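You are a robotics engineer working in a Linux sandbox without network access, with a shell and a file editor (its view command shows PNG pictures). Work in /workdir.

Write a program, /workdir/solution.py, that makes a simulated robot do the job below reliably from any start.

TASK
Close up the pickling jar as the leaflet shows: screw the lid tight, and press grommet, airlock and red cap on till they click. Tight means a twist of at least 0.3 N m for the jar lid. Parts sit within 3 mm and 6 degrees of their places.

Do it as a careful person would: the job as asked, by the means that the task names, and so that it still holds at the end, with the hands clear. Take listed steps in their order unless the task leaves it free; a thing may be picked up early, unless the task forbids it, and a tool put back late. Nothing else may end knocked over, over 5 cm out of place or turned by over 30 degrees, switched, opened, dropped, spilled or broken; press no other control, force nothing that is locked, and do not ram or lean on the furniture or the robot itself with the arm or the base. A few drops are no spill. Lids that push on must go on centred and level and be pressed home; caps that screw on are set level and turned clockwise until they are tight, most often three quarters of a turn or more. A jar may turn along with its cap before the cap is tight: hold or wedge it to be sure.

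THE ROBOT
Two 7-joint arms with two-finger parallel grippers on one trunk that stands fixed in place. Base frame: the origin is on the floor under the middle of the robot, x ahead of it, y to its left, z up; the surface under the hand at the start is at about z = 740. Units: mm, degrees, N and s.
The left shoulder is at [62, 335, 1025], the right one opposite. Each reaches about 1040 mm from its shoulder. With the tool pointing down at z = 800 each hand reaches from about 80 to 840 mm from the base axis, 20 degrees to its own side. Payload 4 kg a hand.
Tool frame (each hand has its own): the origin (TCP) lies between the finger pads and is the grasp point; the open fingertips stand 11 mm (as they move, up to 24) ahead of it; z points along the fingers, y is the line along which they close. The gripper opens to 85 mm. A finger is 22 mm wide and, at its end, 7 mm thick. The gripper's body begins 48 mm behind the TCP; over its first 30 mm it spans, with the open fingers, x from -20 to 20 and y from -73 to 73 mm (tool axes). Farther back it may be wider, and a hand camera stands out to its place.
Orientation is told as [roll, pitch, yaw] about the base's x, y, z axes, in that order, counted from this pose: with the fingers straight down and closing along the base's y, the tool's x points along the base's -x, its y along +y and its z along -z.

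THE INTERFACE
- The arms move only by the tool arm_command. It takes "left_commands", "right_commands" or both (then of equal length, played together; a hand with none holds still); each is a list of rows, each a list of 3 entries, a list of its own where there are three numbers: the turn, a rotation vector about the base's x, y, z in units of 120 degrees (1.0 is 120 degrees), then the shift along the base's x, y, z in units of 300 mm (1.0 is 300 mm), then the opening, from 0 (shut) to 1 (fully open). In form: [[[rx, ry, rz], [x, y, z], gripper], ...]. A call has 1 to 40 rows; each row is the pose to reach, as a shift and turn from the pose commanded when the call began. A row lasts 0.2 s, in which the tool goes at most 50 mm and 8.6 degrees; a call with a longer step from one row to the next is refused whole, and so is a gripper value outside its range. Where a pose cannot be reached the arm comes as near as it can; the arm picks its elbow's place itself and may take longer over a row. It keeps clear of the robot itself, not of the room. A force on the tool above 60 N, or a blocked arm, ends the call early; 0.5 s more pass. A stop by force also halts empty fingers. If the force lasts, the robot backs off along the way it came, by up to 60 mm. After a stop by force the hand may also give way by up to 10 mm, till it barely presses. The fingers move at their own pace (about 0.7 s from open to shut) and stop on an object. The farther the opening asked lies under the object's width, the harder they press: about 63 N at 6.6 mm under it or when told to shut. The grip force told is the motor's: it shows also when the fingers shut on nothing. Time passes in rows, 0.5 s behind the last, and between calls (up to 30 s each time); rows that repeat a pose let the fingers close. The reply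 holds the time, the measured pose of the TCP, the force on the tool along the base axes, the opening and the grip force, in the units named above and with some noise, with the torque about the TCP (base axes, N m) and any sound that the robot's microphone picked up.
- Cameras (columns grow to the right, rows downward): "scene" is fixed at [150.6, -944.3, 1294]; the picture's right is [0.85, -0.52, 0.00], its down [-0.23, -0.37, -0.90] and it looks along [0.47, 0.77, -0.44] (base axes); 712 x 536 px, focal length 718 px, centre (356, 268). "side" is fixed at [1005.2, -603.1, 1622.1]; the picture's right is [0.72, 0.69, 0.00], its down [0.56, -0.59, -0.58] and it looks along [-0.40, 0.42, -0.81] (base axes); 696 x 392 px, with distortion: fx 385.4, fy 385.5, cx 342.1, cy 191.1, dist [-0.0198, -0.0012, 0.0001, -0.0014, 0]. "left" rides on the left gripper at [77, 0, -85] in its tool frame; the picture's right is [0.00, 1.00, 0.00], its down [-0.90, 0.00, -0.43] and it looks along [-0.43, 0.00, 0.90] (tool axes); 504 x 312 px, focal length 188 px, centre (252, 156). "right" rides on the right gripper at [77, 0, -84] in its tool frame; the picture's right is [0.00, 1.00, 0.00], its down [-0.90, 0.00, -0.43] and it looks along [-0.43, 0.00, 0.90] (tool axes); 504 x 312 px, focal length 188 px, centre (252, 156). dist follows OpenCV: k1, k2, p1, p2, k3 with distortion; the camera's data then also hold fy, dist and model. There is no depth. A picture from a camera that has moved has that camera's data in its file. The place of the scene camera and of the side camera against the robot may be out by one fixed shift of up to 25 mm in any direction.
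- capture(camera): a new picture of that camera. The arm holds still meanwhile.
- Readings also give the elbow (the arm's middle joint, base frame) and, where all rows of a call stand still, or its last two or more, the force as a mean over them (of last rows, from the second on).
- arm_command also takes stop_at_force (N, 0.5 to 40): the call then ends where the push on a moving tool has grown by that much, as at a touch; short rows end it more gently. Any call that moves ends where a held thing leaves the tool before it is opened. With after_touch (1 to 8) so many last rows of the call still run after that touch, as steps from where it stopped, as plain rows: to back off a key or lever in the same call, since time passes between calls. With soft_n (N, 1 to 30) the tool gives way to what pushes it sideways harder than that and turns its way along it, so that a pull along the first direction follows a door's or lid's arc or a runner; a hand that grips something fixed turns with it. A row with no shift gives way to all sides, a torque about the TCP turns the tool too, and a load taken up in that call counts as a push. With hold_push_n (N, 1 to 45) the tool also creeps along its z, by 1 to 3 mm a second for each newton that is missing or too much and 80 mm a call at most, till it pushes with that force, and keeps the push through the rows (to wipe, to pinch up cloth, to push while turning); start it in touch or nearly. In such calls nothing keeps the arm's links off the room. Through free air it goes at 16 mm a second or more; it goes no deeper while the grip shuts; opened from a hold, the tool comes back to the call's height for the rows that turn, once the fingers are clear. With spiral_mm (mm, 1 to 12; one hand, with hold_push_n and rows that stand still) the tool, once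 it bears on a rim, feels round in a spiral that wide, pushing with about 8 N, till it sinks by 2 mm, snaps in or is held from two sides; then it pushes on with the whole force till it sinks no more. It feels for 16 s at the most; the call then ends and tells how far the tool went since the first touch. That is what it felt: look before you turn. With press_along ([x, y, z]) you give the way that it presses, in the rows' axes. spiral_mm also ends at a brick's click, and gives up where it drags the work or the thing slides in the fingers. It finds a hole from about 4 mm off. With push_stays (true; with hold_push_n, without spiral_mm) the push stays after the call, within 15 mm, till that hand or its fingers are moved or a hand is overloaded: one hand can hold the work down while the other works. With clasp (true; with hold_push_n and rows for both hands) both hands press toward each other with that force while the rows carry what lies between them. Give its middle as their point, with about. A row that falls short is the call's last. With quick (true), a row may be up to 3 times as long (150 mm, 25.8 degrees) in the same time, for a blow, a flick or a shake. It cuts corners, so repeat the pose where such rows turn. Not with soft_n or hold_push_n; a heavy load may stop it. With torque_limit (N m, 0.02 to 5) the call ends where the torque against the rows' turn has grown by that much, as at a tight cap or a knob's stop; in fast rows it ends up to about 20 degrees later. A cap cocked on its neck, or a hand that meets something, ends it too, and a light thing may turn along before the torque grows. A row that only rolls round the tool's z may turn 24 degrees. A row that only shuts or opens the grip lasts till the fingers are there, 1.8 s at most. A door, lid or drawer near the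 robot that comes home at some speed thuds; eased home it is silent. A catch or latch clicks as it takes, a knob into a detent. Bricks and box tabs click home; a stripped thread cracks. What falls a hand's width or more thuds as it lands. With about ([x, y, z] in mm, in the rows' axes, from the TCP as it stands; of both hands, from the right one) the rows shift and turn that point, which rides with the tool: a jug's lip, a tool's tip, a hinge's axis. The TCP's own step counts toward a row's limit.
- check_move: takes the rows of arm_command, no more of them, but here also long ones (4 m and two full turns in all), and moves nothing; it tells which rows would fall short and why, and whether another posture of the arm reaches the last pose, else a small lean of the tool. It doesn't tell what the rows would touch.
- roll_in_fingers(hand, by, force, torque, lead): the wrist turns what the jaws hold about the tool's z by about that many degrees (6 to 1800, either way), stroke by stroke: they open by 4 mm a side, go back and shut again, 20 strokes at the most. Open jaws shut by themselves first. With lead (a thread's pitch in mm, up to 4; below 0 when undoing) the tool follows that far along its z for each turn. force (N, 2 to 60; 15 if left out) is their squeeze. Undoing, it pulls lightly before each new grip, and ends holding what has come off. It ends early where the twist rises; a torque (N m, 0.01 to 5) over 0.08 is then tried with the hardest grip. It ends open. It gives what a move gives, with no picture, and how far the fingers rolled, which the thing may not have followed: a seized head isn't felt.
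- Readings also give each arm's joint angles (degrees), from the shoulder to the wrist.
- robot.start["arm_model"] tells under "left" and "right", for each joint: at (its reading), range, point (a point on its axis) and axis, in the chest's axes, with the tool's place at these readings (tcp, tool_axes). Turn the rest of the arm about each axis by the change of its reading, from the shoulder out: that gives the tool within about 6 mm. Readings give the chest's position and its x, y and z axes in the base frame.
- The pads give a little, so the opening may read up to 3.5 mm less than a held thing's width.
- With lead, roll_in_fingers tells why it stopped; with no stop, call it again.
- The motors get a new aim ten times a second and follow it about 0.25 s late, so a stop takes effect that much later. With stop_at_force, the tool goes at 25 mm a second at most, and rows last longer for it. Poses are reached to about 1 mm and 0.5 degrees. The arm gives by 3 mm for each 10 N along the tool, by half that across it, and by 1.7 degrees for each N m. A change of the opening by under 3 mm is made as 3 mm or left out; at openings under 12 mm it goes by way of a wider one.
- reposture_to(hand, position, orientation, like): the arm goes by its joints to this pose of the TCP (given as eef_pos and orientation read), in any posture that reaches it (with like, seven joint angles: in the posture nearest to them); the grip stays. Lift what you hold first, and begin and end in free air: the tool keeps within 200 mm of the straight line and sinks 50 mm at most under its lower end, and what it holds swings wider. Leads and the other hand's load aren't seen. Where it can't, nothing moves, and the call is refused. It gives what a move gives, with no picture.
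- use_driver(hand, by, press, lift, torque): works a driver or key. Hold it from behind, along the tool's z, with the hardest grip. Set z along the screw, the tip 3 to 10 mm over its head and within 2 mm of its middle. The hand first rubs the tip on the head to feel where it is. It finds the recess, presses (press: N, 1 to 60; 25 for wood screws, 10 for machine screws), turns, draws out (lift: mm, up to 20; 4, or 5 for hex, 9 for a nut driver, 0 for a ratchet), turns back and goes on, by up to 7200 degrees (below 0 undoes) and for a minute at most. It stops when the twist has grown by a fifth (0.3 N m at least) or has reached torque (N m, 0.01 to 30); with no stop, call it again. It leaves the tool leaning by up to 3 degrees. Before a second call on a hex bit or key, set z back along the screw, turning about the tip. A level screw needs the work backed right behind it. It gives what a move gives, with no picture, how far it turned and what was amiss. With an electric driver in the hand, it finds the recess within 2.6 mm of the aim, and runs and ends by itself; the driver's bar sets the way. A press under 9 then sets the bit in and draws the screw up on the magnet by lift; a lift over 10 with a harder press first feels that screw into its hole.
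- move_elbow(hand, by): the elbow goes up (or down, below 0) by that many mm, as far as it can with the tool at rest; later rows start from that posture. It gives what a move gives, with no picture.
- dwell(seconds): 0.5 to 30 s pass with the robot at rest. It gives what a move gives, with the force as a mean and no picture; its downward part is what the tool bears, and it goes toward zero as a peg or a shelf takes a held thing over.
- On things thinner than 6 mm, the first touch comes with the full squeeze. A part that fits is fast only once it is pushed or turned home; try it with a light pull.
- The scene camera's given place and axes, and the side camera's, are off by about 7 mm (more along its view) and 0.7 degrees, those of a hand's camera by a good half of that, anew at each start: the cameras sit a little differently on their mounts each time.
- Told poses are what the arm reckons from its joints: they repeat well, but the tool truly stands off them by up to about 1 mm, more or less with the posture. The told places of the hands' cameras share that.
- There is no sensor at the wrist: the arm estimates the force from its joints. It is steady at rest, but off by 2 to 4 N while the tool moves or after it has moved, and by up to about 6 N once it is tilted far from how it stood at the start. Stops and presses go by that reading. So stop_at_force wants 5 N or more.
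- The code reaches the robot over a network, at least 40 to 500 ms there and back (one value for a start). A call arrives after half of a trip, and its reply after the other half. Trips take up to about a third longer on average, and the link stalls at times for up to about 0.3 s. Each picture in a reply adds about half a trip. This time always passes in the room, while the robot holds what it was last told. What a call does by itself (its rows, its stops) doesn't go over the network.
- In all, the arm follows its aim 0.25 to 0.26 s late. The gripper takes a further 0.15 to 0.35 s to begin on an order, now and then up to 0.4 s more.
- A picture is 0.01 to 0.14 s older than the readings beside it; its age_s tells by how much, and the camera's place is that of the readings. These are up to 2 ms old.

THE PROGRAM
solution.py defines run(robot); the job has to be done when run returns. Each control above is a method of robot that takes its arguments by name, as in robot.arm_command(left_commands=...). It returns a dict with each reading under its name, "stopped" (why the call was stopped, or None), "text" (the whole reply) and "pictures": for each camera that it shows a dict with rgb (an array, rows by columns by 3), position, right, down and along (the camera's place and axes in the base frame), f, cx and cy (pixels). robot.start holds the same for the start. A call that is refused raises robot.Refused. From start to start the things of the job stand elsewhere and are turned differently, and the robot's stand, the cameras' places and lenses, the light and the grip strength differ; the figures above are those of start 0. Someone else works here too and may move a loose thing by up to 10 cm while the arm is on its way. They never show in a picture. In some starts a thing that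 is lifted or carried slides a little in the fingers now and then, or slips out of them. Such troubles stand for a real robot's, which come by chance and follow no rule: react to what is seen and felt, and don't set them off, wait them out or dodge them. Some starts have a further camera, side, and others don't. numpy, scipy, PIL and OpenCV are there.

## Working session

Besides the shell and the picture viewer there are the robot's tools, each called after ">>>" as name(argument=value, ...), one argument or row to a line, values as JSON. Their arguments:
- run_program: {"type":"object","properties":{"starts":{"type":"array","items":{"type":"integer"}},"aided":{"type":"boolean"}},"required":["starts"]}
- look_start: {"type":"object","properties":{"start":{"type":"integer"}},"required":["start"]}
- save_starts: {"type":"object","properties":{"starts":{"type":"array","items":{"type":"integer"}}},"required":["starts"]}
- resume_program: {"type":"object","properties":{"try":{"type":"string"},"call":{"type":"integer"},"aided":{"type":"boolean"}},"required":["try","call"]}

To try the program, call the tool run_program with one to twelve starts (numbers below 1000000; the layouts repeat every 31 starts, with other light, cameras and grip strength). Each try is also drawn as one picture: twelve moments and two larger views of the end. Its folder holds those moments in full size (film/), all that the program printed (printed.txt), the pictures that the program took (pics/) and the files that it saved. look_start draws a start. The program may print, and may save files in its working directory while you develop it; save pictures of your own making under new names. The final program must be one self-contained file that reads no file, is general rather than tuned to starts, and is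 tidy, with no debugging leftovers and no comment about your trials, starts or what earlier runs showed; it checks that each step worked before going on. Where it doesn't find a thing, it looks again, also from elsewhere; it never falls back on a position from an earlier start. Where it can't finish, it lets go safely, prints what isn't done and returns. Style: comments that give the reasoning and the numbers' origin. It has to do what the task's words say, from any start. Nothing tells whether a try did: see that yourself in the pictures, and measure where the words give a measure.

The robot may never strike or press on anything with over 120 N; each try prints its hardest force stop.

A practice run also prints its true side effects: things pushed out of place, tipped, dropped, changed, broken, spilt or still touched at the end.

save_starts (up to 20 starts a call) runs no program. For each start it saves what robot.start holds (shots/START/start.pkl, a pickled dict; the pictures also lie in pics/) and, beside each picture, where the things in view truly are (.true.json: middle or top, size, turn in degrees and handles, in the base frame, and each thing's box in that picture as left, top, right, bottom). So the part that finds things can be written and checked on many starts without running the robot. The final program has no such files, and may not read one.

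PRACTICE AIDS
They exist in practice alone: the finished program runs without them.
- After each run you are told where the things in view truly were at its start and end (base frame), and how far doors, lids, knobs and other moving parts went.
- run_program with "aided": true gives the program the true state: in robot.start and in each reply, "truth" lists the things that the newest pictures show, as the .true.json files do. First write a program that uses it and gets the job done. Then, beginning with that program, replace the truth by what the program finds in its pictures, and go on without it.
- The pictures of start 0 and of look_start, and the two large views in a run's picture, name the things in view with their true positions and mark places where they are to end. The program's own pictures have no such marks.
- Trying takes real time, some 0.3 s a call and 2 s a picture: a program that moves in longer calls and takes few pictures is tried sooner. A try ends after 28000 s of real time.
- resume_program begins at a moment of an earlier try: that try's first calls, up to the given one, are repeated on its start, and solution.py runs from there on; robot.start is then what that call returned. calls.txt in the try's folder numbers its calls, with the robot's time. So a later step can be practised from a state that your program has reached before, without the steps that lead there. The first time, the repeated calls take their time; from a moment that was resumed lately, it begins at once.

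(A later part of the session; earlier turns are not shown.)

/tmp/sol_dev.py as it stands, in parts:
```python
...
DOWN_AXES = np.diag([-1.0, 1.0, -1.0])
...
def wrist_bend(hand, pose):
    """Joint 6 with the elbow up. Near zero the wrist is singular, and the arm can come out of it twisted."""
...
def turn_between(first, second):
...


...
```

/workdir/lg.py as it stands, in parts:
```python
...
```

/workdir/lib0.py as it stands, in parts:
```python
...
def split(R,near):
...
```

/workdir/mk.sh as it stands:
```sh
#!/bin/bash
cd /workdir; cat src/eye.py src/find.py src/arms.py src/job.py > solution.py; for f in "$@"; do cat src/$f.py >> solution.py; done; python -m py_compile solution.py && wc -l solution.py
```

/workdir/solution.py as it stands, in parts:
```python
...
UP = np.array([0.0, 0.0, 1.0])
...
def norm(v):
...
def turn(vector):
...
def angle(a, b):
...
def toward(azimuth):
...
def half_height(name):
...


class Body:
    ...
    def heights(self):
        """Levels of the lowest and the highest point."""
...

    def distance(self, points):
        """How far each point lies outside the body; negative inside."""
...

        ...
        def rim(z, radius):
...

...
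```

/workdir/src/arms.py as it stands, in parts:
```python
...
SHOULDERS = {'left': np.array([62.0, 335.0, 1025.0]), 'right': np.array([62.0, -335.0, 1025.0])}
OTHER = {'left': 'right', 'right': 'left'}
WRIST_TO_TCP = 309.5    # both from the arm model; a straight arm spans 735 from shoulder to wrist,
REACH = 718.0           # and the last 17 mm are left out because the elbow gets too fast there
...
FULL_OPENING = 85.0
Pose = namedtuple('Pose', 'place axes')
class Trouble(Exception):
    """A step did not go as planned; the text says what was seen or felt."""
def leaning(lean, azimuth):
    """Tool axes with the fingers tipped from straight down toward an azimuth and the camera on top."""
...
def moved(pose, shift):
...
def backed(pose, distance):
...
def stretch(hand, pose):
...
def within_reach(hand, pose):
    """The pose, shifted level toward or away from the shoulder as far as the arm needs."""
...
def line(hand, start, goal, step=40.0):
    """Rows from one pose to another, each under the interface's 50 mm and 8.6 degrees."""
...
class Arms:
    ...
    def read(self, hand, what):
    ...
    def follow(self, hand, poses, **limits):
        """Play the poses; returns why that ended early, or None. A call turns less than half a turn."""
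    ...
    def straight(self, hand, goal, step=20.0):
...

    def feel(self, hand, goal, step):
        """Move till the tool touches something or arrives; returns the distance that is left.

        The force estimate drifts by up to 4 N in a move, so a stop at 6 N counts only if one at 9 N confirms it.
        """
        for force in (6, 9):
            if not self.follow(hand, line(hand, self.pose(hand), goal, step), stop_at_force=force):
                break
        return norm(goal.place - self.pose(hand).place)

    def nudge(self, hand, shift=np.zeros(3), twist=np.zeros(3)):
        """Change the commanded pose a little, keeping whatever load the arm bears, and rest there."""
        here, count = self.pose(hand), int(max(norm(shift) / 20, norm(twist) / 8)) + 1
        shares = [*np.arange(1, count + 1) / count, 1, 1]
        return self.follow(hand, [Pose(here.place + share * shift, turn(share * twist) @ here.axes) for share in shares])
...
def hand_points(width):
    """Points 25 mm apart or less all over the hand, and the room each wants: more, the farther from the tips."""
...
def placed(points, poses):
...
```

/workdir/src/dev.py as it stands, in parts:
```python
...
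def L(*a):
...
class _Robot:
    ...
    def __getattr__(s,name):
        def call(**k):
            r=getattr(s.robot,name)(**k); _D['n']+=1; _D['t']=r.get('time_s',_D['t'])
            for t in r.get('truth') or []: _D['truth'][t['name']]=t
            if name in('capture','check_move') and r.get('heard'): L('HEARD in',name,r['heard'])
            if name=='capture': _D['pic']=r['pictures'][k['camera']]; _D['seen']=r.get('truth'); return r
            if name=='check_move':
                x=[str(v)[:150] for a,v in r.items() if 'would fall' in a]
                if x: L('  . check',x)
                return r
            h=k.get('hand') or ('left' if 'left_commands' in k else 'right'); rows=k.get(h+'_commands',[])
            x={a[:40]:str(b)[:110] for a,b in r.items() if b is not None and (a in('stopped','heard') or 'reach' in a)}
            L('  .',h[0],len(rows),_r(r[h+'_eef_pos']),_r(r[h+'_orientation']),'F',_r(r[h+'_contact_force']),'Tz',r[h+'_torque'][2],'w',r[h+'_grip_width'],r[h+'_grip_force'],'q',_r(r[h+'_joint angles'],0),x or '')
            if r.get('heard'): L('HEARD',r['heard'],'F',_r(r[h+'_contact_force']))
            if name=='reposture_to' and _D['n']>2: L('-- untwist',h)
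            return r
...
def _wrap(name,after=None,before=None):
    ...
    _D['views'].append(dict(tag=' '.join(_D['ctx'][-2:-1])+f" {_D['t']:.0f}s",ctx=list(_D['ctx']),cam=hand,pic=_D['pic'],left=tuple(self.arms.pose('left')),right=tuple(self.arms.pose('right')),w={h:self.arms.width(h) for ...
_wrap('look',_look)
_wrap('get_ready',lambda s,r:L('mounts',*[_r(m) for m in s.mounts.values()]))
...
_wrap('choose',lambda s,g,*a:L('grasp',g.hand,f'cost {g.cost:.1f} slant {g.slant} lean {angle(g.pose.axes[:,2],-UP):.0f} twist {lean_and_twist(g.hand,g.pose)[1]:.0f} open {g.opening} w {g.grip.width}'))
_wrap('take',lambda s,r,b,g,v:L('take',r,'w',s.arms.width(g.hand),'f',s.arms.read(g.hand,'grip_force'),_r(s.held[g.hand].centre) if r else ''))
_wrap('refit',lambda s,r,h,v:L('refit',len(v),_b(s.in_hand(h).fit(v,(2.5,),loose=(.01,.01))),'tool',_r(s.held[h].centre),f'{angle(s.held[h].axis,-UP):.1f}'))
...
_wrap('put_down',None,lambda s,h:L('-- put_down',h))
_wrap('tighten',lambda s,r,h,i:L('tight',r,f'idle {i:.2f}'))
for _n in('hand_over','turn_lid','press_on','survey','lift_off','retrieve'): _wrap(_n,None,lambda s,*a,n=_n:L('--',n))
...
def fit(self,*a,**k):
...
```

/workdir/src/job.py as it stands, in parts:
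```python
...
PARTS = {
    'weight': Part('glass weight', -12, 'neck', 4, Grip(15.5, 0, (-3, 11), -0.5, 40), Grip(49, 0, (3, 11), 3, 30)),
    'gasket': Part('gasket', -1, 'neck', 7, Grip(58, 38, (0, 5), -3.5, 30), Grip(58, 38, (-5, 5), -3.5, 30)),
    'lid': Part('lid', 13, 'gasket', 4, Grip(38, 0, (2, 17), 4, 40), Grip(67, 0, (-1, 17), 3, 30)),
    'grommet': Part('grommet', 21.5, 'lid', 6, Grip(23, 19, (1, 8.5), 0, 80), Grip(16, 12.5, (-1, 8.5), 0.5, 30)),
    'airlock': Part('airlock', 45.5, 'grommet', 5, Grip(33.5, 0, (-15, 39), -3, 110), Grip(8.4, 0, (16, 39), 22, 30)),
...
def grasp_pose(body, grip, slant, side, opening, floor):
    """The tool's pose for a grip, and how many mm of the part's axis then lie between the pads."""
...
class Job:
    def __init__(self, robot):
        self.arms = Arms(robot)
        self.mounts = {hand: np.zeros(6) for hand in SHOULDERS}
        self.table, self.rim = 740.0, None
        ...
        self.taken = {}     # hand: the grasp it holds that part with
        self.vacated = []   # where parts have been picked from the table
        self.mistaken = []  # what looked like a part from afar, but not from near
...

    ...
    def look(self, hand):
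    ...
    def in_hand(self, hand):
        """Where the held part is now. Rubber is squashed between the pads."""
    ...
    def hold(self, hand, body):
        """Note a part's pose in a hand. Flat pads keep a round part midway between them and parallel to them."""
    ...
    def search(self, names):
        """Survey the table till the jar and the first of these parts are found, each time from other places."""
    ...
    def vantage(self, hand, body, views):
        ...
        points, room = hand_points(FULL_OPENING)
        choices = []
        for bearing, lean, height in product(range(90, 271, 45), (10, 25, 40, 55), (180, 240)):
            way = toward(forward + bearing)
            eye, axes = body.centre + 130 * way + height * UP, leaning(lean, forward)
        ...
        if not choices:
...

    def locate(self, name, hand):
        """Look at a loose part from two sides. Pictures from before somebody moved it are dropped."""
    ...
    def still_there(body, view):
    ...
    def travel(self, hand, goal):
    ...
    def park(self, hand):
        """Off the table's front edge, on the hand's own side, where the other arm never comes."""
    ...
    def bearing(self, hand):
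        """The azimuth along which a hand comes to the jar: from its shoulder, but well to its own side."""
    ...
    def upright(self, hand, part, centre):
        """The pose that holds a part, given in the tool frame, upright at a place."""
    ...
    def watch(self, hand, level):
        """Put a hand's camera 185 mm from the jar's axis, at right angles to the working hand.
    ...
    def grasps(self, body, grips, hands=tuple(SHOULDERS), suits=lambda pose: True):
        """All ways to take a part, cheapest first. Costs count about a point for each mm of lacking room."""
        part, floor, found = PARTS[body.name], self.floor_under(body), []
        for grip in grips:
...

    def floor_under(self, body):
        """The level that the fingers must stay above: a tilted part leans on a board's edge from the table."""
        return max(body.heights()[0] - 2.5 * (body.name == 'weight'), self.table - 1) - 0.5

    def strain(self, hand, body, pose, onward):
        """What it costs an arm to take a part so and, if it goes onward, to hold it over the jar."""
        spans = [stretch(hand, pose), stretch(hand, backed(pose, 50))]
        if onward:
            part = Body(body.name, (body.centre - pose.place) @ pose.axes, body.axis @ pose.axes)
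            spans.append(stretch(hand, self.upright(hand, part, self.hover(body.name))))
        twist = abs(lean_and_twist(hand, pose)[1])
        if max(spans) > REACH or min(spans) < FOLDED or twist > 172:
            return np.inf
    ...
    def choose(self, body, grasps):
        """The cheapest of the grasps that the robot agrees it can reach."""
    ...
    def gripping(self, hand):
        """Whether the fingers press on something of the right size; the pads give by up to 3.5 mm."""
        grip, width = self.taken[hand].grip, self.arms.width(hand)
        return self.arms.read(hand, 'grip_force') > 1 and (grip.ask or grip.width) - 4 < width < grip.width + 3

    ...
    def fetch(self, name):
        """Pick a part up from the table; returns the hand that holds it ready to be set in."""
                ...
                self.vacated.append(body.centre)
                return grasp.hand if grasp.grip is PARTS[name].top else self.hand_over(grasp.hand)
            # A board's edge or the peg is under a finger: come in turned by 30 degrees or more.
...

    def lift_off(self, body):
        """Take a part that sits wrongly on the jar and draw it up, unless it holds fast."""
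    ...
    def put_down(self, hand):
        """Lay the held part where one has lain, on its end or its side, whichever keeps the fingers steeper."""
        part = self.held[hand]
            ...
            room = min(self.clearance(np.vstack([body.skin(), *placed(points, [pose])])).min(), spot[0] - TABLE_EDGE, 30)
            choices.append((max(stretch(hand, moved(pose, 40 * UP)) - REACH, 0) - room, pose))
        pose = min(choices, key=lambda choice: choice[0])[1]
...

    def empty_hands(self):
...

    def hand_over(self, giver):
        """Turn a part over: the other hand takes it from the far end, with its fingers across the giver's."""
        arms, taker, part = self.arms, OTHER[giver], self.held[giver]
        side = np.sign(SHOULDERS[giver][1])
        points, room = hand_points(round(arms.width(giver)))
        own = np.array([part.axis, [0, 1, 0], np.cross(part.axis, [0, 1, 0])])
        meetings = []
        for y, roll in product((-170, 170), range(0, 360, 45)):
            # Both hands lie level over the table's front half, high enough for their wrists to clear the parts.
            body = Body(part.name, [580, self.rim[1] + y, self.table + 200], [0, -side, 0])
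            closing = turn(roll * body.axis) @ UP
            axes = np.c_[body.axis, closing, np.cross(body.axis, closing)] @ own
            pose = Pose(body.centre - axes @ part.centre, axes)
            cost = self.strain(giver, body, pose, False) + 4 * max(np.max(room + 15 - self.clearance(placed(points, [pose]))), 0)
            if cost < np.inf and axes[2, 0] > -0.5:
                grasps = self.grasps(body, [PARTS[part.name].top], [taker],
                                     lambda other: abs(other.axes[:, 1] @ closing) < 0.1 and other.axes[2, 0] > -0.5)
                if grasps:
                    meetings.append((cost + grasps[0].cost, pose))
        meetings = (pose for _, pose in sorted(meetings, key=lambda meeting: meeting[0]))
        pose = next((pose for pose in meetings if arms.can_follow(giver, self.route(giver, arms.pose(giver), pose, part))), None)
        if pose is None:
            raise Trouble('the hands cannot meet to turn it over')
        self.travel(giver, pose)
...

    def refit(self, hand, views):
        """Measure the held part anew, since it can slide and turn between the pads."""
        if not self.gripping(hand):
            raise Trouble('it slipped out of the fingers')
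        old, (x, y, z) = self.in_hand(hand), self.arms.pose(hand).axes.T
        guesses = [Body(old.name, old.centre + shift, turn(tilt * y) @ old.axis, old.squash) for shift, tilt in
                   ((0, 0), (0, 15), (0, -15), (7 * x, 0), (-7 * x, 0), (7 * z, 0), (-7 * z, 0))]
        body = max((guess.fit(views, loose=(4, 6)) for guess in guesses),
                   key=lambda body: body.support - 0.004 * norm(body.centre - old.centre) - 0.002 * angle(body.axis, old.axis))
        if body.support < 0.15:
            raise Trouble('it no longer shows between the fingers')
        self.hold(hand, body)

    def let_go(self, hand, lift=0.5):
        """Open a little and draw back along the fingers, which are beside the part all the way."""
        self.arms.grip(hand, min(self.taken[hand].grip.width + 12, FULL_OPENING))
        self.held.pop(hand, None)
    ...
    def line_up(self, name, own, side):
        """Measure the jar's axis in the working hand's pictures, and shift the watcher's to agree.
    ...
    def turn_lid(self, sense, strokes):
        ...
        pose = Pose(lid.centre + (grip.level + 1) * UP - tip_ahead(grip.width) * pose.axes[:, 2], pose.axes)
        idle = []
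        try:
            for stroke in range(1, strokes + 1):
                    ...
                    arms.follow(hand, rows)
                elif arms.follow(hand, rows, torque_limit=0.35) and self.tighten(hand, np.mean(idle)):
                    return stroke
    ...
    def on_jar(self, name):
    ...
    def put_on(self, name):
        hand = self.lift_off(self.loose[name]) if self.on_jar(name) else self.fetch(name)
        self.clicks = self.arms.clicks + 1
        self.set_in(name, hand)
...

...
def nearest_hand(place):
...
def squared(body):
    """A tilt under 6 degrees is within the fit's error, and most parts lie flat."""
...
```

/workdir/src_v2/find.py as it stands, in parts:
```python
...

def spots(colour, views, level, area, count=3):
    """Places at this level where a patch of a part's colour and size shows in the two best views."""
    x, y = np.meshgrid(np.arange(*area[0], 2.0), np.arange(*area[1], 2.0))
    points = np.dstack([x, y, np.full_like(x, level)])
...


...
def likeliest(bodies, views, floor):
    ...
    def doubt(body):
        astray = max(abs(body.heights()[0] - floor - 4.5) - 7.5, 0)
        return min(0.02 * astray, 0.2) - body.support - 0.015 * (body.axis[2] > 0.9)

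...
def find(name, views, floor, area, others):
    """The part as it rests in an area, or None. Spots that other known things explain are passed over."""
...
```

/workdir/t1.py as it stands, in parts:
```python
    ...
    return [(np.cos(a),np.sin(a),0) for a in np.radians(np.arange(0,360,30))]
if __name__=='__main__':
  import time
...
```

```bash
cd /workdir; cp -r src src_v3; cat > ed1.py <<'E'
import re
def sub(path, old, new):
    s=open(path).read(); assert s.count(old)==1,(path,s.count(old),old[:60]); open(path,'w').write(s.replace(old,new))
def func(path, name, new, indent='    '):
    s=open(path).read()
    m=re.search(r'^%s(@staticmethod\n%s)?def %s\(.*?(?=^\n*(?:%s(?:def |@|# ---)|def |class |[A-Z_]+ = )|\Z)'%(indent,indent,name,indent),s,re.S|re.M); assert m,name
    open(path,'w').write(s[:m.start()]+new.strip('\n')+'\n'+s[m.end():] if new else s[:m.start()]+s[m.end():].lstrip('\n'))
E
cat > e.py <<'E'
from ed1 import *
A,J,F='src/arms.py','src/job.py','src/find.py'
func(A,'feel','''
    def feel(self, hand, goal, step):
        """Move till the tool touches something or arrives; returns the distance that is left.

        The force estimate drifts by up to 4 N in a move, so a stop at 6 N counts only if one at 9 N confirms it.
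        """
        for force in (6, 9):
            ended = self.follow(hand, line(hand, self.pose(hand), goal, step), stop_at_force=force)
            if not ended:
                return 0.0
            if 'as much as was asked' not in ended:
                break
        return norm(goal.place - self.pose(hand).place)
''')
sub(J,"self.arms.read(hand, 'grip_force') > 1 and","self.arms.read(hand, 'grip_force') > 0.5 and")
sub(J,"self.vacated = []   # where parts have been picked from the table","self.vacated = []   # parts as they lay before they were picked from the table")
func(J,'floor_under','''
    def floor_under(self, body):
        """The level that the fingers must stay above.

        A tilted part leans on a board's edge from the table. On the jar, fingers pass inside the neck
        for the weight and outside the airlock for the cap, and would land on the stack for any other part.
        """
        floor = max(body.heights()[0] - 2.5 * (body.name == 'weight'), self.table - 1) - 0.5
        if self.on_jar(body.name) and body.name not in ('weight', 'cap'):
            return max(floor, self.top())
        return floor
''')
func(J,'hover','''
    def top(self):
        return max(body.heights()[1] for body in self.stack.values())

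    def hover(self, name):
        """Where a part's middle is when it hangs 10 mm over what it goes on."""
        return np.array([*self.rim[:2], self.top() + 10 + half_height(name)])
''')
func(J,'take','''
    def go_near(self, grasp):
        self.arms.asked[grasp.hand] = grasp.opening
        self.travel(grasp.hand, backed(grasp.pose, 50))

    def take(self, body, grasp, views):
        """Go near, look once more, and close on the part. False if the fingers met something first."""
        self.go_near(grasp)
        view = self.look(grasp.hand)
        if not self.still_there(body, view):
            raise Trouble('it moved while the hand was on its way')
        body = squared(Body(body.name, body.centre, body.axis).fit([*views, view], (3, 2.5, 2.5), loose=(3, 5)))
        pose, _ = grasp_pose(body, grasp.grip, grasp.slant, grasp.side, grasp.opening, self.floor_under(body))
        return self.close_on(body, grasp._replace(pose=pose))

    def close_on(self, body, grasp):
        hand, arms = grasp.hand, self.arms
        arms.straight(hand, backed(grasp.pose, 40))
        if arms.feel(hand, grasp.pose, 5) > 3:
            arms.straight(hand, backed(grasp.pose, 50))
            return False
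        arms.grip(hand, grasp.grip.ask)
        self.taken[hand] = grasp
        if not self.gripping(hand):
            width = arms.width(hand)
            self.let_go(hand, 0)
            raise Trouble(f'the fingers closed to {width:.0f} mm without it')
        self.loose.pop(body.name, None)
        self.hold(hand, body)
        return True
''')
func(J,'options','''
    def options(self, body, onward):
        """A part that goes onward to the jar is taken by its wrong end only if there is no other way."""
        part = PARTS[body.name]
        return onward and self.grasps(body, [part.top]) or self.grasps(body, [part.top, part.under])
''')
func(J,'fetch','''
    def pick_up(self, name, onward=True):
        """Take a part from the table, after moving a neighbour that a finger would land on; returns the hand."""
        rough = self.options(squared(self.loose[name]), onward)
        hand = rough[0].hand if rough else nearest_hand(self.loose[name].centre)
        views = self.locate(name, hand)
        body = squared(self.loose[name])
        grasps = sorted(self.options(body, onward), key=lambda grasp: grasp.cost + 2 * (grasp.hand != hand))
        for _ in range(4):
            grasp = self.choose(body, grasps)
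            fingers = placed(hand_points(round(grasp.opening))[0], [grasp.pose])
            for other in self.loose.values():
                if onward and other.name != name and other.distance(fingers).min() < -1:
                    self.put_down(self.pick_up(other.name, onward=False))
                    raise Trouble(f'the {PARTS[other.name].label} had to be moved first')
            self.park(OTHER[grasp.hand])
            if self.take(body, grasp, views):
                self.vacated.append(body)
                return grasp.hand
            # A board's edge or the peg is under a finger: come in turned by 30 degrees or more.
            grasps = [other for other in grasps if abs(other.pose.axes[:, 1] @ grasp.pose.axes[:, 1]) < 0.87]
        raise Trouble('something is in the way of the fingers')
''')
sub(J,"""        choices = []
        for spot in self.vacated:
""","""        # Where a wide part has lain flat there is surely no board's edge and no peg; elsewhere there may be.
        places = [(body.centre, 15 - body.solids[0][2] / 2 * (abs(body.axis[2]) == 1)) for body in self.vacated]
        places += [(np.array([x, y, self.table]), 20) for x, y in product((570, 630), range(-420, 241, 60))]
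        choices = []
        for spot, doubt in places:
""")
sub(J,"choices.append((max(stretch(hand, moved(pose, 40 * UP)) - REACH, 0) - room, pose))","choices.append((max(stretch(hand, moved(pose, 40 * UP)) - REACH, 0) + doubt - room, pose))")
sub(J,'"""Lay the held part where one has lain, on its end','"""Lay the held part in a free place, on its end')
func(J,'hand_over','''
    def hand_over(self, giver):
        """Turn a part over: the other hand takes it from the far end, with its fingers across the giver's."""
        arms, taker, part = self.arms, OTHER[giver], PARTS[self.held[giver].name]
        # The hands face each other, both tipped up by half the giver's slant, with their wrists 230 mm over the table.
        onward, tipped = -90 * np.sign(SHOULDERS[giver][1]), self.taken[giver].slant / 2
        meeting = np.array([590, 0, self.table + 230 + WRIST_TO_TCP * np.sin(np.radians(tipped))])
        axes = leaning(90 + tipped, onward)
        self.travel(giver, Pose(meeting - axes @ self.held[giver].centre, axes))
        # From straight ahead the part is lost against the black hand; from above it shows against the table.
        arms.asked[taker] = FULL_OPENING
        self.travel(taker, Pose(meeting + 75 * toward(onward) + 35 * UP, leaning(40, onward + 180)))
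        self.refit(giver, [self.look(giver), self.look(taker)])
        body, closing = self.in_hand(giver), arms.pose(giver).axes[:, 1]
        grip = part.top if body.axis @ toward(onward) > 0 else part.under
        grasp = self.choose(body, self.grasps(body, [grip], [taker], lambda pose: abs(pose.axes[:, 1] @ closing) < 0.15))
        self.go_near(grasp)
        if not self.close_on(body, grasp):
            raise Trouble('the hands touched while passing it')
        self.let_go(giver, 0)
        self.park(giver)
        return taker
''')
func(J,'refit','''
    def refit(self, hand, views):
        """Measure the held part anew, since it can slide and turn between the pads, or be the wrong way round.

        A guess has to explain the edges the better, the more it differs from what was known.
        """
        if not self.gripping(hand):
            raise Trouble('it slipped out of the fingers')
        old, (x, y, z) = self.in_hand(hand), self.arms.pose(hand).axes.T
        changes = [(0, 0), (0, 15), (0, -15), (0, 180), (7 * x, 0), (-7 * x, 0), (7 * z, 0), (-7 * z, 0)]
        guesses = [Body(old.name, old.centre + shift, turn(tilt * y) @ old.axis, old.squash) for shift, tilt in changes]
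        body = max((guess.fit(views, loose=(4, 6)) for guess in guesses),
                   key=lambda body: body.support - 0.008 * norm(body.centre - old.centre) - min(0.003 * angle(body.axis, old.axis), 0.1))
        if body.support > 0.15:
            self.hold(hand, body)
''')
func(J,'set_in','''
    def aim(self, name, hand):
        """Measure the held part and what it goes on with both cameras, and bring it over that.

        From a little short of the jar, a hand that points down sees past the part; one that lies level
        sees under it from over the jar. There the weight is lost against the neck, which is of the same glass.
        """
        own, short = [], 15 * UP - 45 * toward(self.bearing(hand))
        for offset in (short, 0, 0, 0)[:1 if name == 'weight' else None]:
            self.travel(hand, within_reach(hand, self.upright(hand, self.held[hand], self.hover(name) + offset)))
            self.watch(OTHER[hand], self.hover(name)[2] + half_height(name) + 5)
            views = [self.look(hand), self.look(OTHER[hand])]
            own = own[:1] + views[:1]
            self.line_up(PARTS[name].base, own, views[1])
            self.refit(hand, views)
            body = self.in_hand(hand)
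            if body.axis[2] < 0:
                raise Trouble('it is the wrong way up')
            if norm(body.centre - self.hover(name)) < 3 and angle(body.axis, UP) < 4:
                return
        self.travel(hand, self.upright(hand, self.held[hand], self.hover(name)))

    def set_in(self, name, hand):
        """Lower the held part till it bears. If that is too soon, aim anew, and then try a little to each side."""
        arms, part = self.arms, PARTS[name]
        for aside in ((0, 0, 0), (0, 0, 0), (1.2, 0, 0), (-1.2, 0, 0), (0, 1.2, 0), (0, -1.2, 0)):
            self.aim(name, hand)
            above = self.upright(hand, self.held[hand], self.hover(name) - 5 * UP + aside)
            for _ in range(2):
                arms.straight(hand, above)
            arms.feel(hand, self.upright(hand, self.held[hand], self.rim + (part.seat - 1.5) * UP + aside), 2.5)
            if not self.gripping(hand):
                raise Trouble('it slipped out of the fingers')
            if self.in_hand(hand).centre[2] - self.rim[2] - part.seat < part.slack:
                return
            arms.straight(hand, moved(above, 5 * UP))
        raise Trouble('it does not go in')
''')
sub(J,"        idle = []\n","        idle, twists = [], []\n")
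sub(J,"self.tighten(hand, np.mean(idle)):","self.tighten(hand, np.mean(idle), twists):")
func(J,'tighten','''
    def tighten(self, hand, idle, twists):
        """Turn on by degrees till the twist at rest reads 0.6 N m twice: the task's 0.3, and the reading's error.

        A weak grip slides round the lid before that, so 20 readings over 0.4 N m will do as well.
        """
        twists.append(0.0)
        for _ in range(25):
            self.arms.nudge(hand, twist=-0.7 * UP)
            twists.append(self.arms.read(hand, 'torque')[2] - idle)
            tight = min(twists[-2:]) >= 0.6 or np.sum(np.array(twists) > 0.4) >= 20
            if tight:
                break
        self.arms.nudge(hand, twist=1.7 * max(twists[-1], 0) * UP)      # the arm is wound up by 1.7 degrees per N m
        return tight
''')
sub(J,"""        hand = self.lift_off(self.loose[name]) if self.on_jar(name) else self.fetch(name)
""","""        hand = self.lift_off(self.loose[name]) if self.on_jar(name) else self.pick_up(name)
        if self.taken[hand].grip is PARTS[name].under:
            hand = self.hand_over(hand)
""")
sub(F,"- 0.015 * (body.axis[2] > 0.9)","- UPRIGHT_ODDS.get(body.name, 0.015) * (body.axis[2] > 0.9)")
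sub(F,"\n\ndef spots(","# The weight hardly stays on its knob, and the cap's outline is the same either way up.\nUPRIGHT_ODDS = {'weight': 0.15, 'cap': 0.15, 'gasket': 0.04, 'lid': 0.04}\n\n\ndef spots(")
D='src/dev.py'
sub(D,"lambda s,r,h,i:L('tight'","lambda s,r,h,i,t:L('tight'")
sub(D,"_wrap('take',lambda s,r,b,g,v:","_wrap('close_on',lambda s,r,b,g:")
sub(D,"_wrap('look',_look)","_wrap('look',_look); _wrap('take')")
E
python e.py && ./mk.sh dev && python -m pyflakes solution.py 2>/dev/null | head; diff <(grep -c '' src_v3/job.py) <(grep -c '' src/job.py); grep -n '^    def \|^def ' src/job.py | awk '{print $3}' | cut -d'(' -f1 | tr '\n' ' '
```

```text
1504 solution.py
1c1
< 751
---
> 780
grip, __init__ look in_hand hold get_ready survey search find_jar vantage locate still_there clearance route travel park bearing top hover upright watch grasps floor_under strain choose go_near take close_on gripping options pick_up lift_off put_down empty_hands hand_over refit let_go line_up aim set_in come_over press press_on turn_lid tighten inspect check_set on_jar retrieve put_on screw_down click_home assemble stand_clear  radius):   
```

```bash
cd /workdir; cat > stub.py <<'E'
from lg import *
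class Stub:
    class Refused(Exception): pass
    def __init__(s):
        s.p={h:Pose(np.array([450,1.15*SHOULDERS[h][1],980.]),leaning(25,0)) for h in OTHER}; s.w={h:85. for h in OTHER}; s.start=s.reply(); s.path=[]
    def reply(s):
        r={'stopped':None}
        for h in OTHER:
            r[h+'_eef_pos']=s.p[h].place; r[h+'_orientation']=Rotation.from_matrix(s.p[h].axes@DOWN_AXES).as_euler('xyz',degrees=True)
            r[h+'_grip_width']=s.w[h]; r[h+'_grip_force']=3; r[h+'_joint angles']=[0]*7
        return r
    def check_move(s,**k): return {}
    def arm_command(s,**k):
        for h in OTHER:
            p0=s.p[h]
            for t,d,o in k.get(h+'_commands',[]):
                n=Pose(p0.place+np.array(d)*300,turn(np.array(t)*120)@p0.axes)
                assert norm(n.place-s.p[h].place)<50 and norm(turn_between(s.p[h].axes,n.axes))<(8.6 if norm(n.place-s.p[h].place)>.1 else 24)
                s.p[h]=n; s.w[h]=o*85 or s.hard; s.path.append((dict(s.p),dict(s.w)))
        return s.reply()
def mk():
    s=Stub(); j=Job(s); j.rim=np.array([700,-150,855.]); j.stack['neck']=Body('neck',j.rim-11.5*UP); j.look=lambda h:None; j.refit=lambda h,v:None
    return s,j
if __name__=='__main__':
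  from scipy.spatial import cKDTree
  for name in PARTS:
    for c in ([600,100,0],[600,-350,0]):
        s,j=mk(); b=Body(name,np.array(c)+(740+half_height(name))*UP,-UP); j.loose[name]=b
        g=j.options(b,True)[0]; s.hard=g.grip.width; j.go_near(g); j.close_on(b,g); s.path=[]; s.hard=PARTS[name].top.width
        j.gripping=lambda h:True
        try: t=j.hand_over(g.hand)
        except Trouble as e: print(name,e); continue
        gap=min(cKDTree(placed(hand_points(round(w['left']))[0],[p['left']])[0]).query(placed(hand_points(round(w['right']))[0],[p['right']])[0])[0].min() for p,w in s.path)
        low=min(placed(hand_points(85)[0],[p[t]])[0][:,2].min() for p,w in s.path); k=j.taken[t]
        print(name,g.hand,g.slant,'taker slant',k.slant,'z',k.pose.axes[:,2],'x',k.pose.axes[:,0],'bend',round(wrist_bend(t,k.pose)),'gap',round(gap,1),'low',round(low),j.held[t].axis)
E
python stub.py
```

```text
weight right 10 taker slant 30 z [ 0.5  -0.86  0.08] x [ 0.87  0.5  -0.04] bend -90 gap 3.4 low 910 [ 0.5  -0.   -0.87]
weight right 10 taker slant 30 z [ 0.5  -0.86  0.08] x [ 0.87  0.5  -0.04] bend -90 gap 3.4 low 910 [ 0.5  -0.   -0.87]
gasket right 10 taker slant 30 z [ 0.5  -0.86  0.08] x [ 0.87  0.5  -0.04] bend -90 gap 11.0 low 911 [ 0.5   0.   -0.87]
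gasket right 10 taker slant 30 z [ 0.5  -0.86  0.08] x [ 0.87  0.5  -0.04] bend -90 gap 11.0 low 911 [ 0.5  -0.   -0.87]
lid right 10 taker slant 30 z [ 0.5  -0.86  0.08] x [ 0.87  0.5  -0.04] bend -90 gap 16.2 low 910 [ 0.5  -0.   -0.87]
lid right 10 taker slant 30 z [ 0.5  -0.86  0.08] x [ 0.87  0.5  -0.04] bend -90 gap 16.2 low 910 [ 0.5  -0.   -0.87]
grommet right 10 taker slant 30 z [ 0.5  -0.86  0.08] x [ 0.87  0.5  -0.04] bend -90 gap 1.5 low 910 [ 0.5  -0.   -0.87]
grommet right 10 taker slant 30 z [ 0.5  -0.86  0.08] x [ 0.87  0.5  -0.04] bend -90 gap 1.5 low 910 [ 0.5   0.   -0.87]
airlock right 10 taker slant 30 z [ 0.5  -0.86  0.08] x [ 0.87  0.5  -0.04] bend -90 gap 21.5 low 911 [ 0.5   0.   -0.87]
airlock right 10 taker slant 30 z [ 0.5  -0.86  0.08] x [ 0.87  0.5  -0.04] bend -90 gap 21.5 low 911 [ 0.5   0.   -0.87]
cup right 10 taker slant 30 z [ 0.5  -0.86  0.08] x [ 0.87  0.5  -0.04] bend -91 gap 11.8 low 910 [ 0.5   0.   -0.87]
cup right 10 taker slant 30 z [ 0.5  -0.86  0.08] x [ 0.87  0.5  -0.04] bend -91 gap 11.8 low 910 [ 0.5  -0.   -0.87]
cap right 10 taker slant 30 z [ 0.5  -0.86  0.08] x [ 0.87  0.5  -0.04] bend -90 gap 12.6 low 911 [ 0.5  -0.   -0.87]
cap right 10 taker slant 30 z [ 0.5  -0.86  0.08] x [ 0.87  0.5  -0.04] bend -90 gap 12.6 low 911 [ 0.5  -0.   -0.87]
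```

```bash
cd /workdir; cat >> src/dev.py <<'E'
_S=int(os.getcwd().split('start')[-1]) if 'start' in os.getcwd() else -1
_FLIP={1024:('gasket','cap'),1026:('lid','cup'),1028:('cap','weight')}.get(_S,())
_as=Job.assemble
def assemble(self,name):
    if name=='weight':
        for n in _FLIP:
            try: L('== flip',n); self.put_down(self.hand_over(self.pick_up(n))); del self.loose[n]
            except Trouble: self.empty_hands()
        if _FLIP: self.search(list(PARTS))
    return _as(self,name)
Job.assemble=assemble
E
./mk.sh dev
```

```text
1515 solution.py
```

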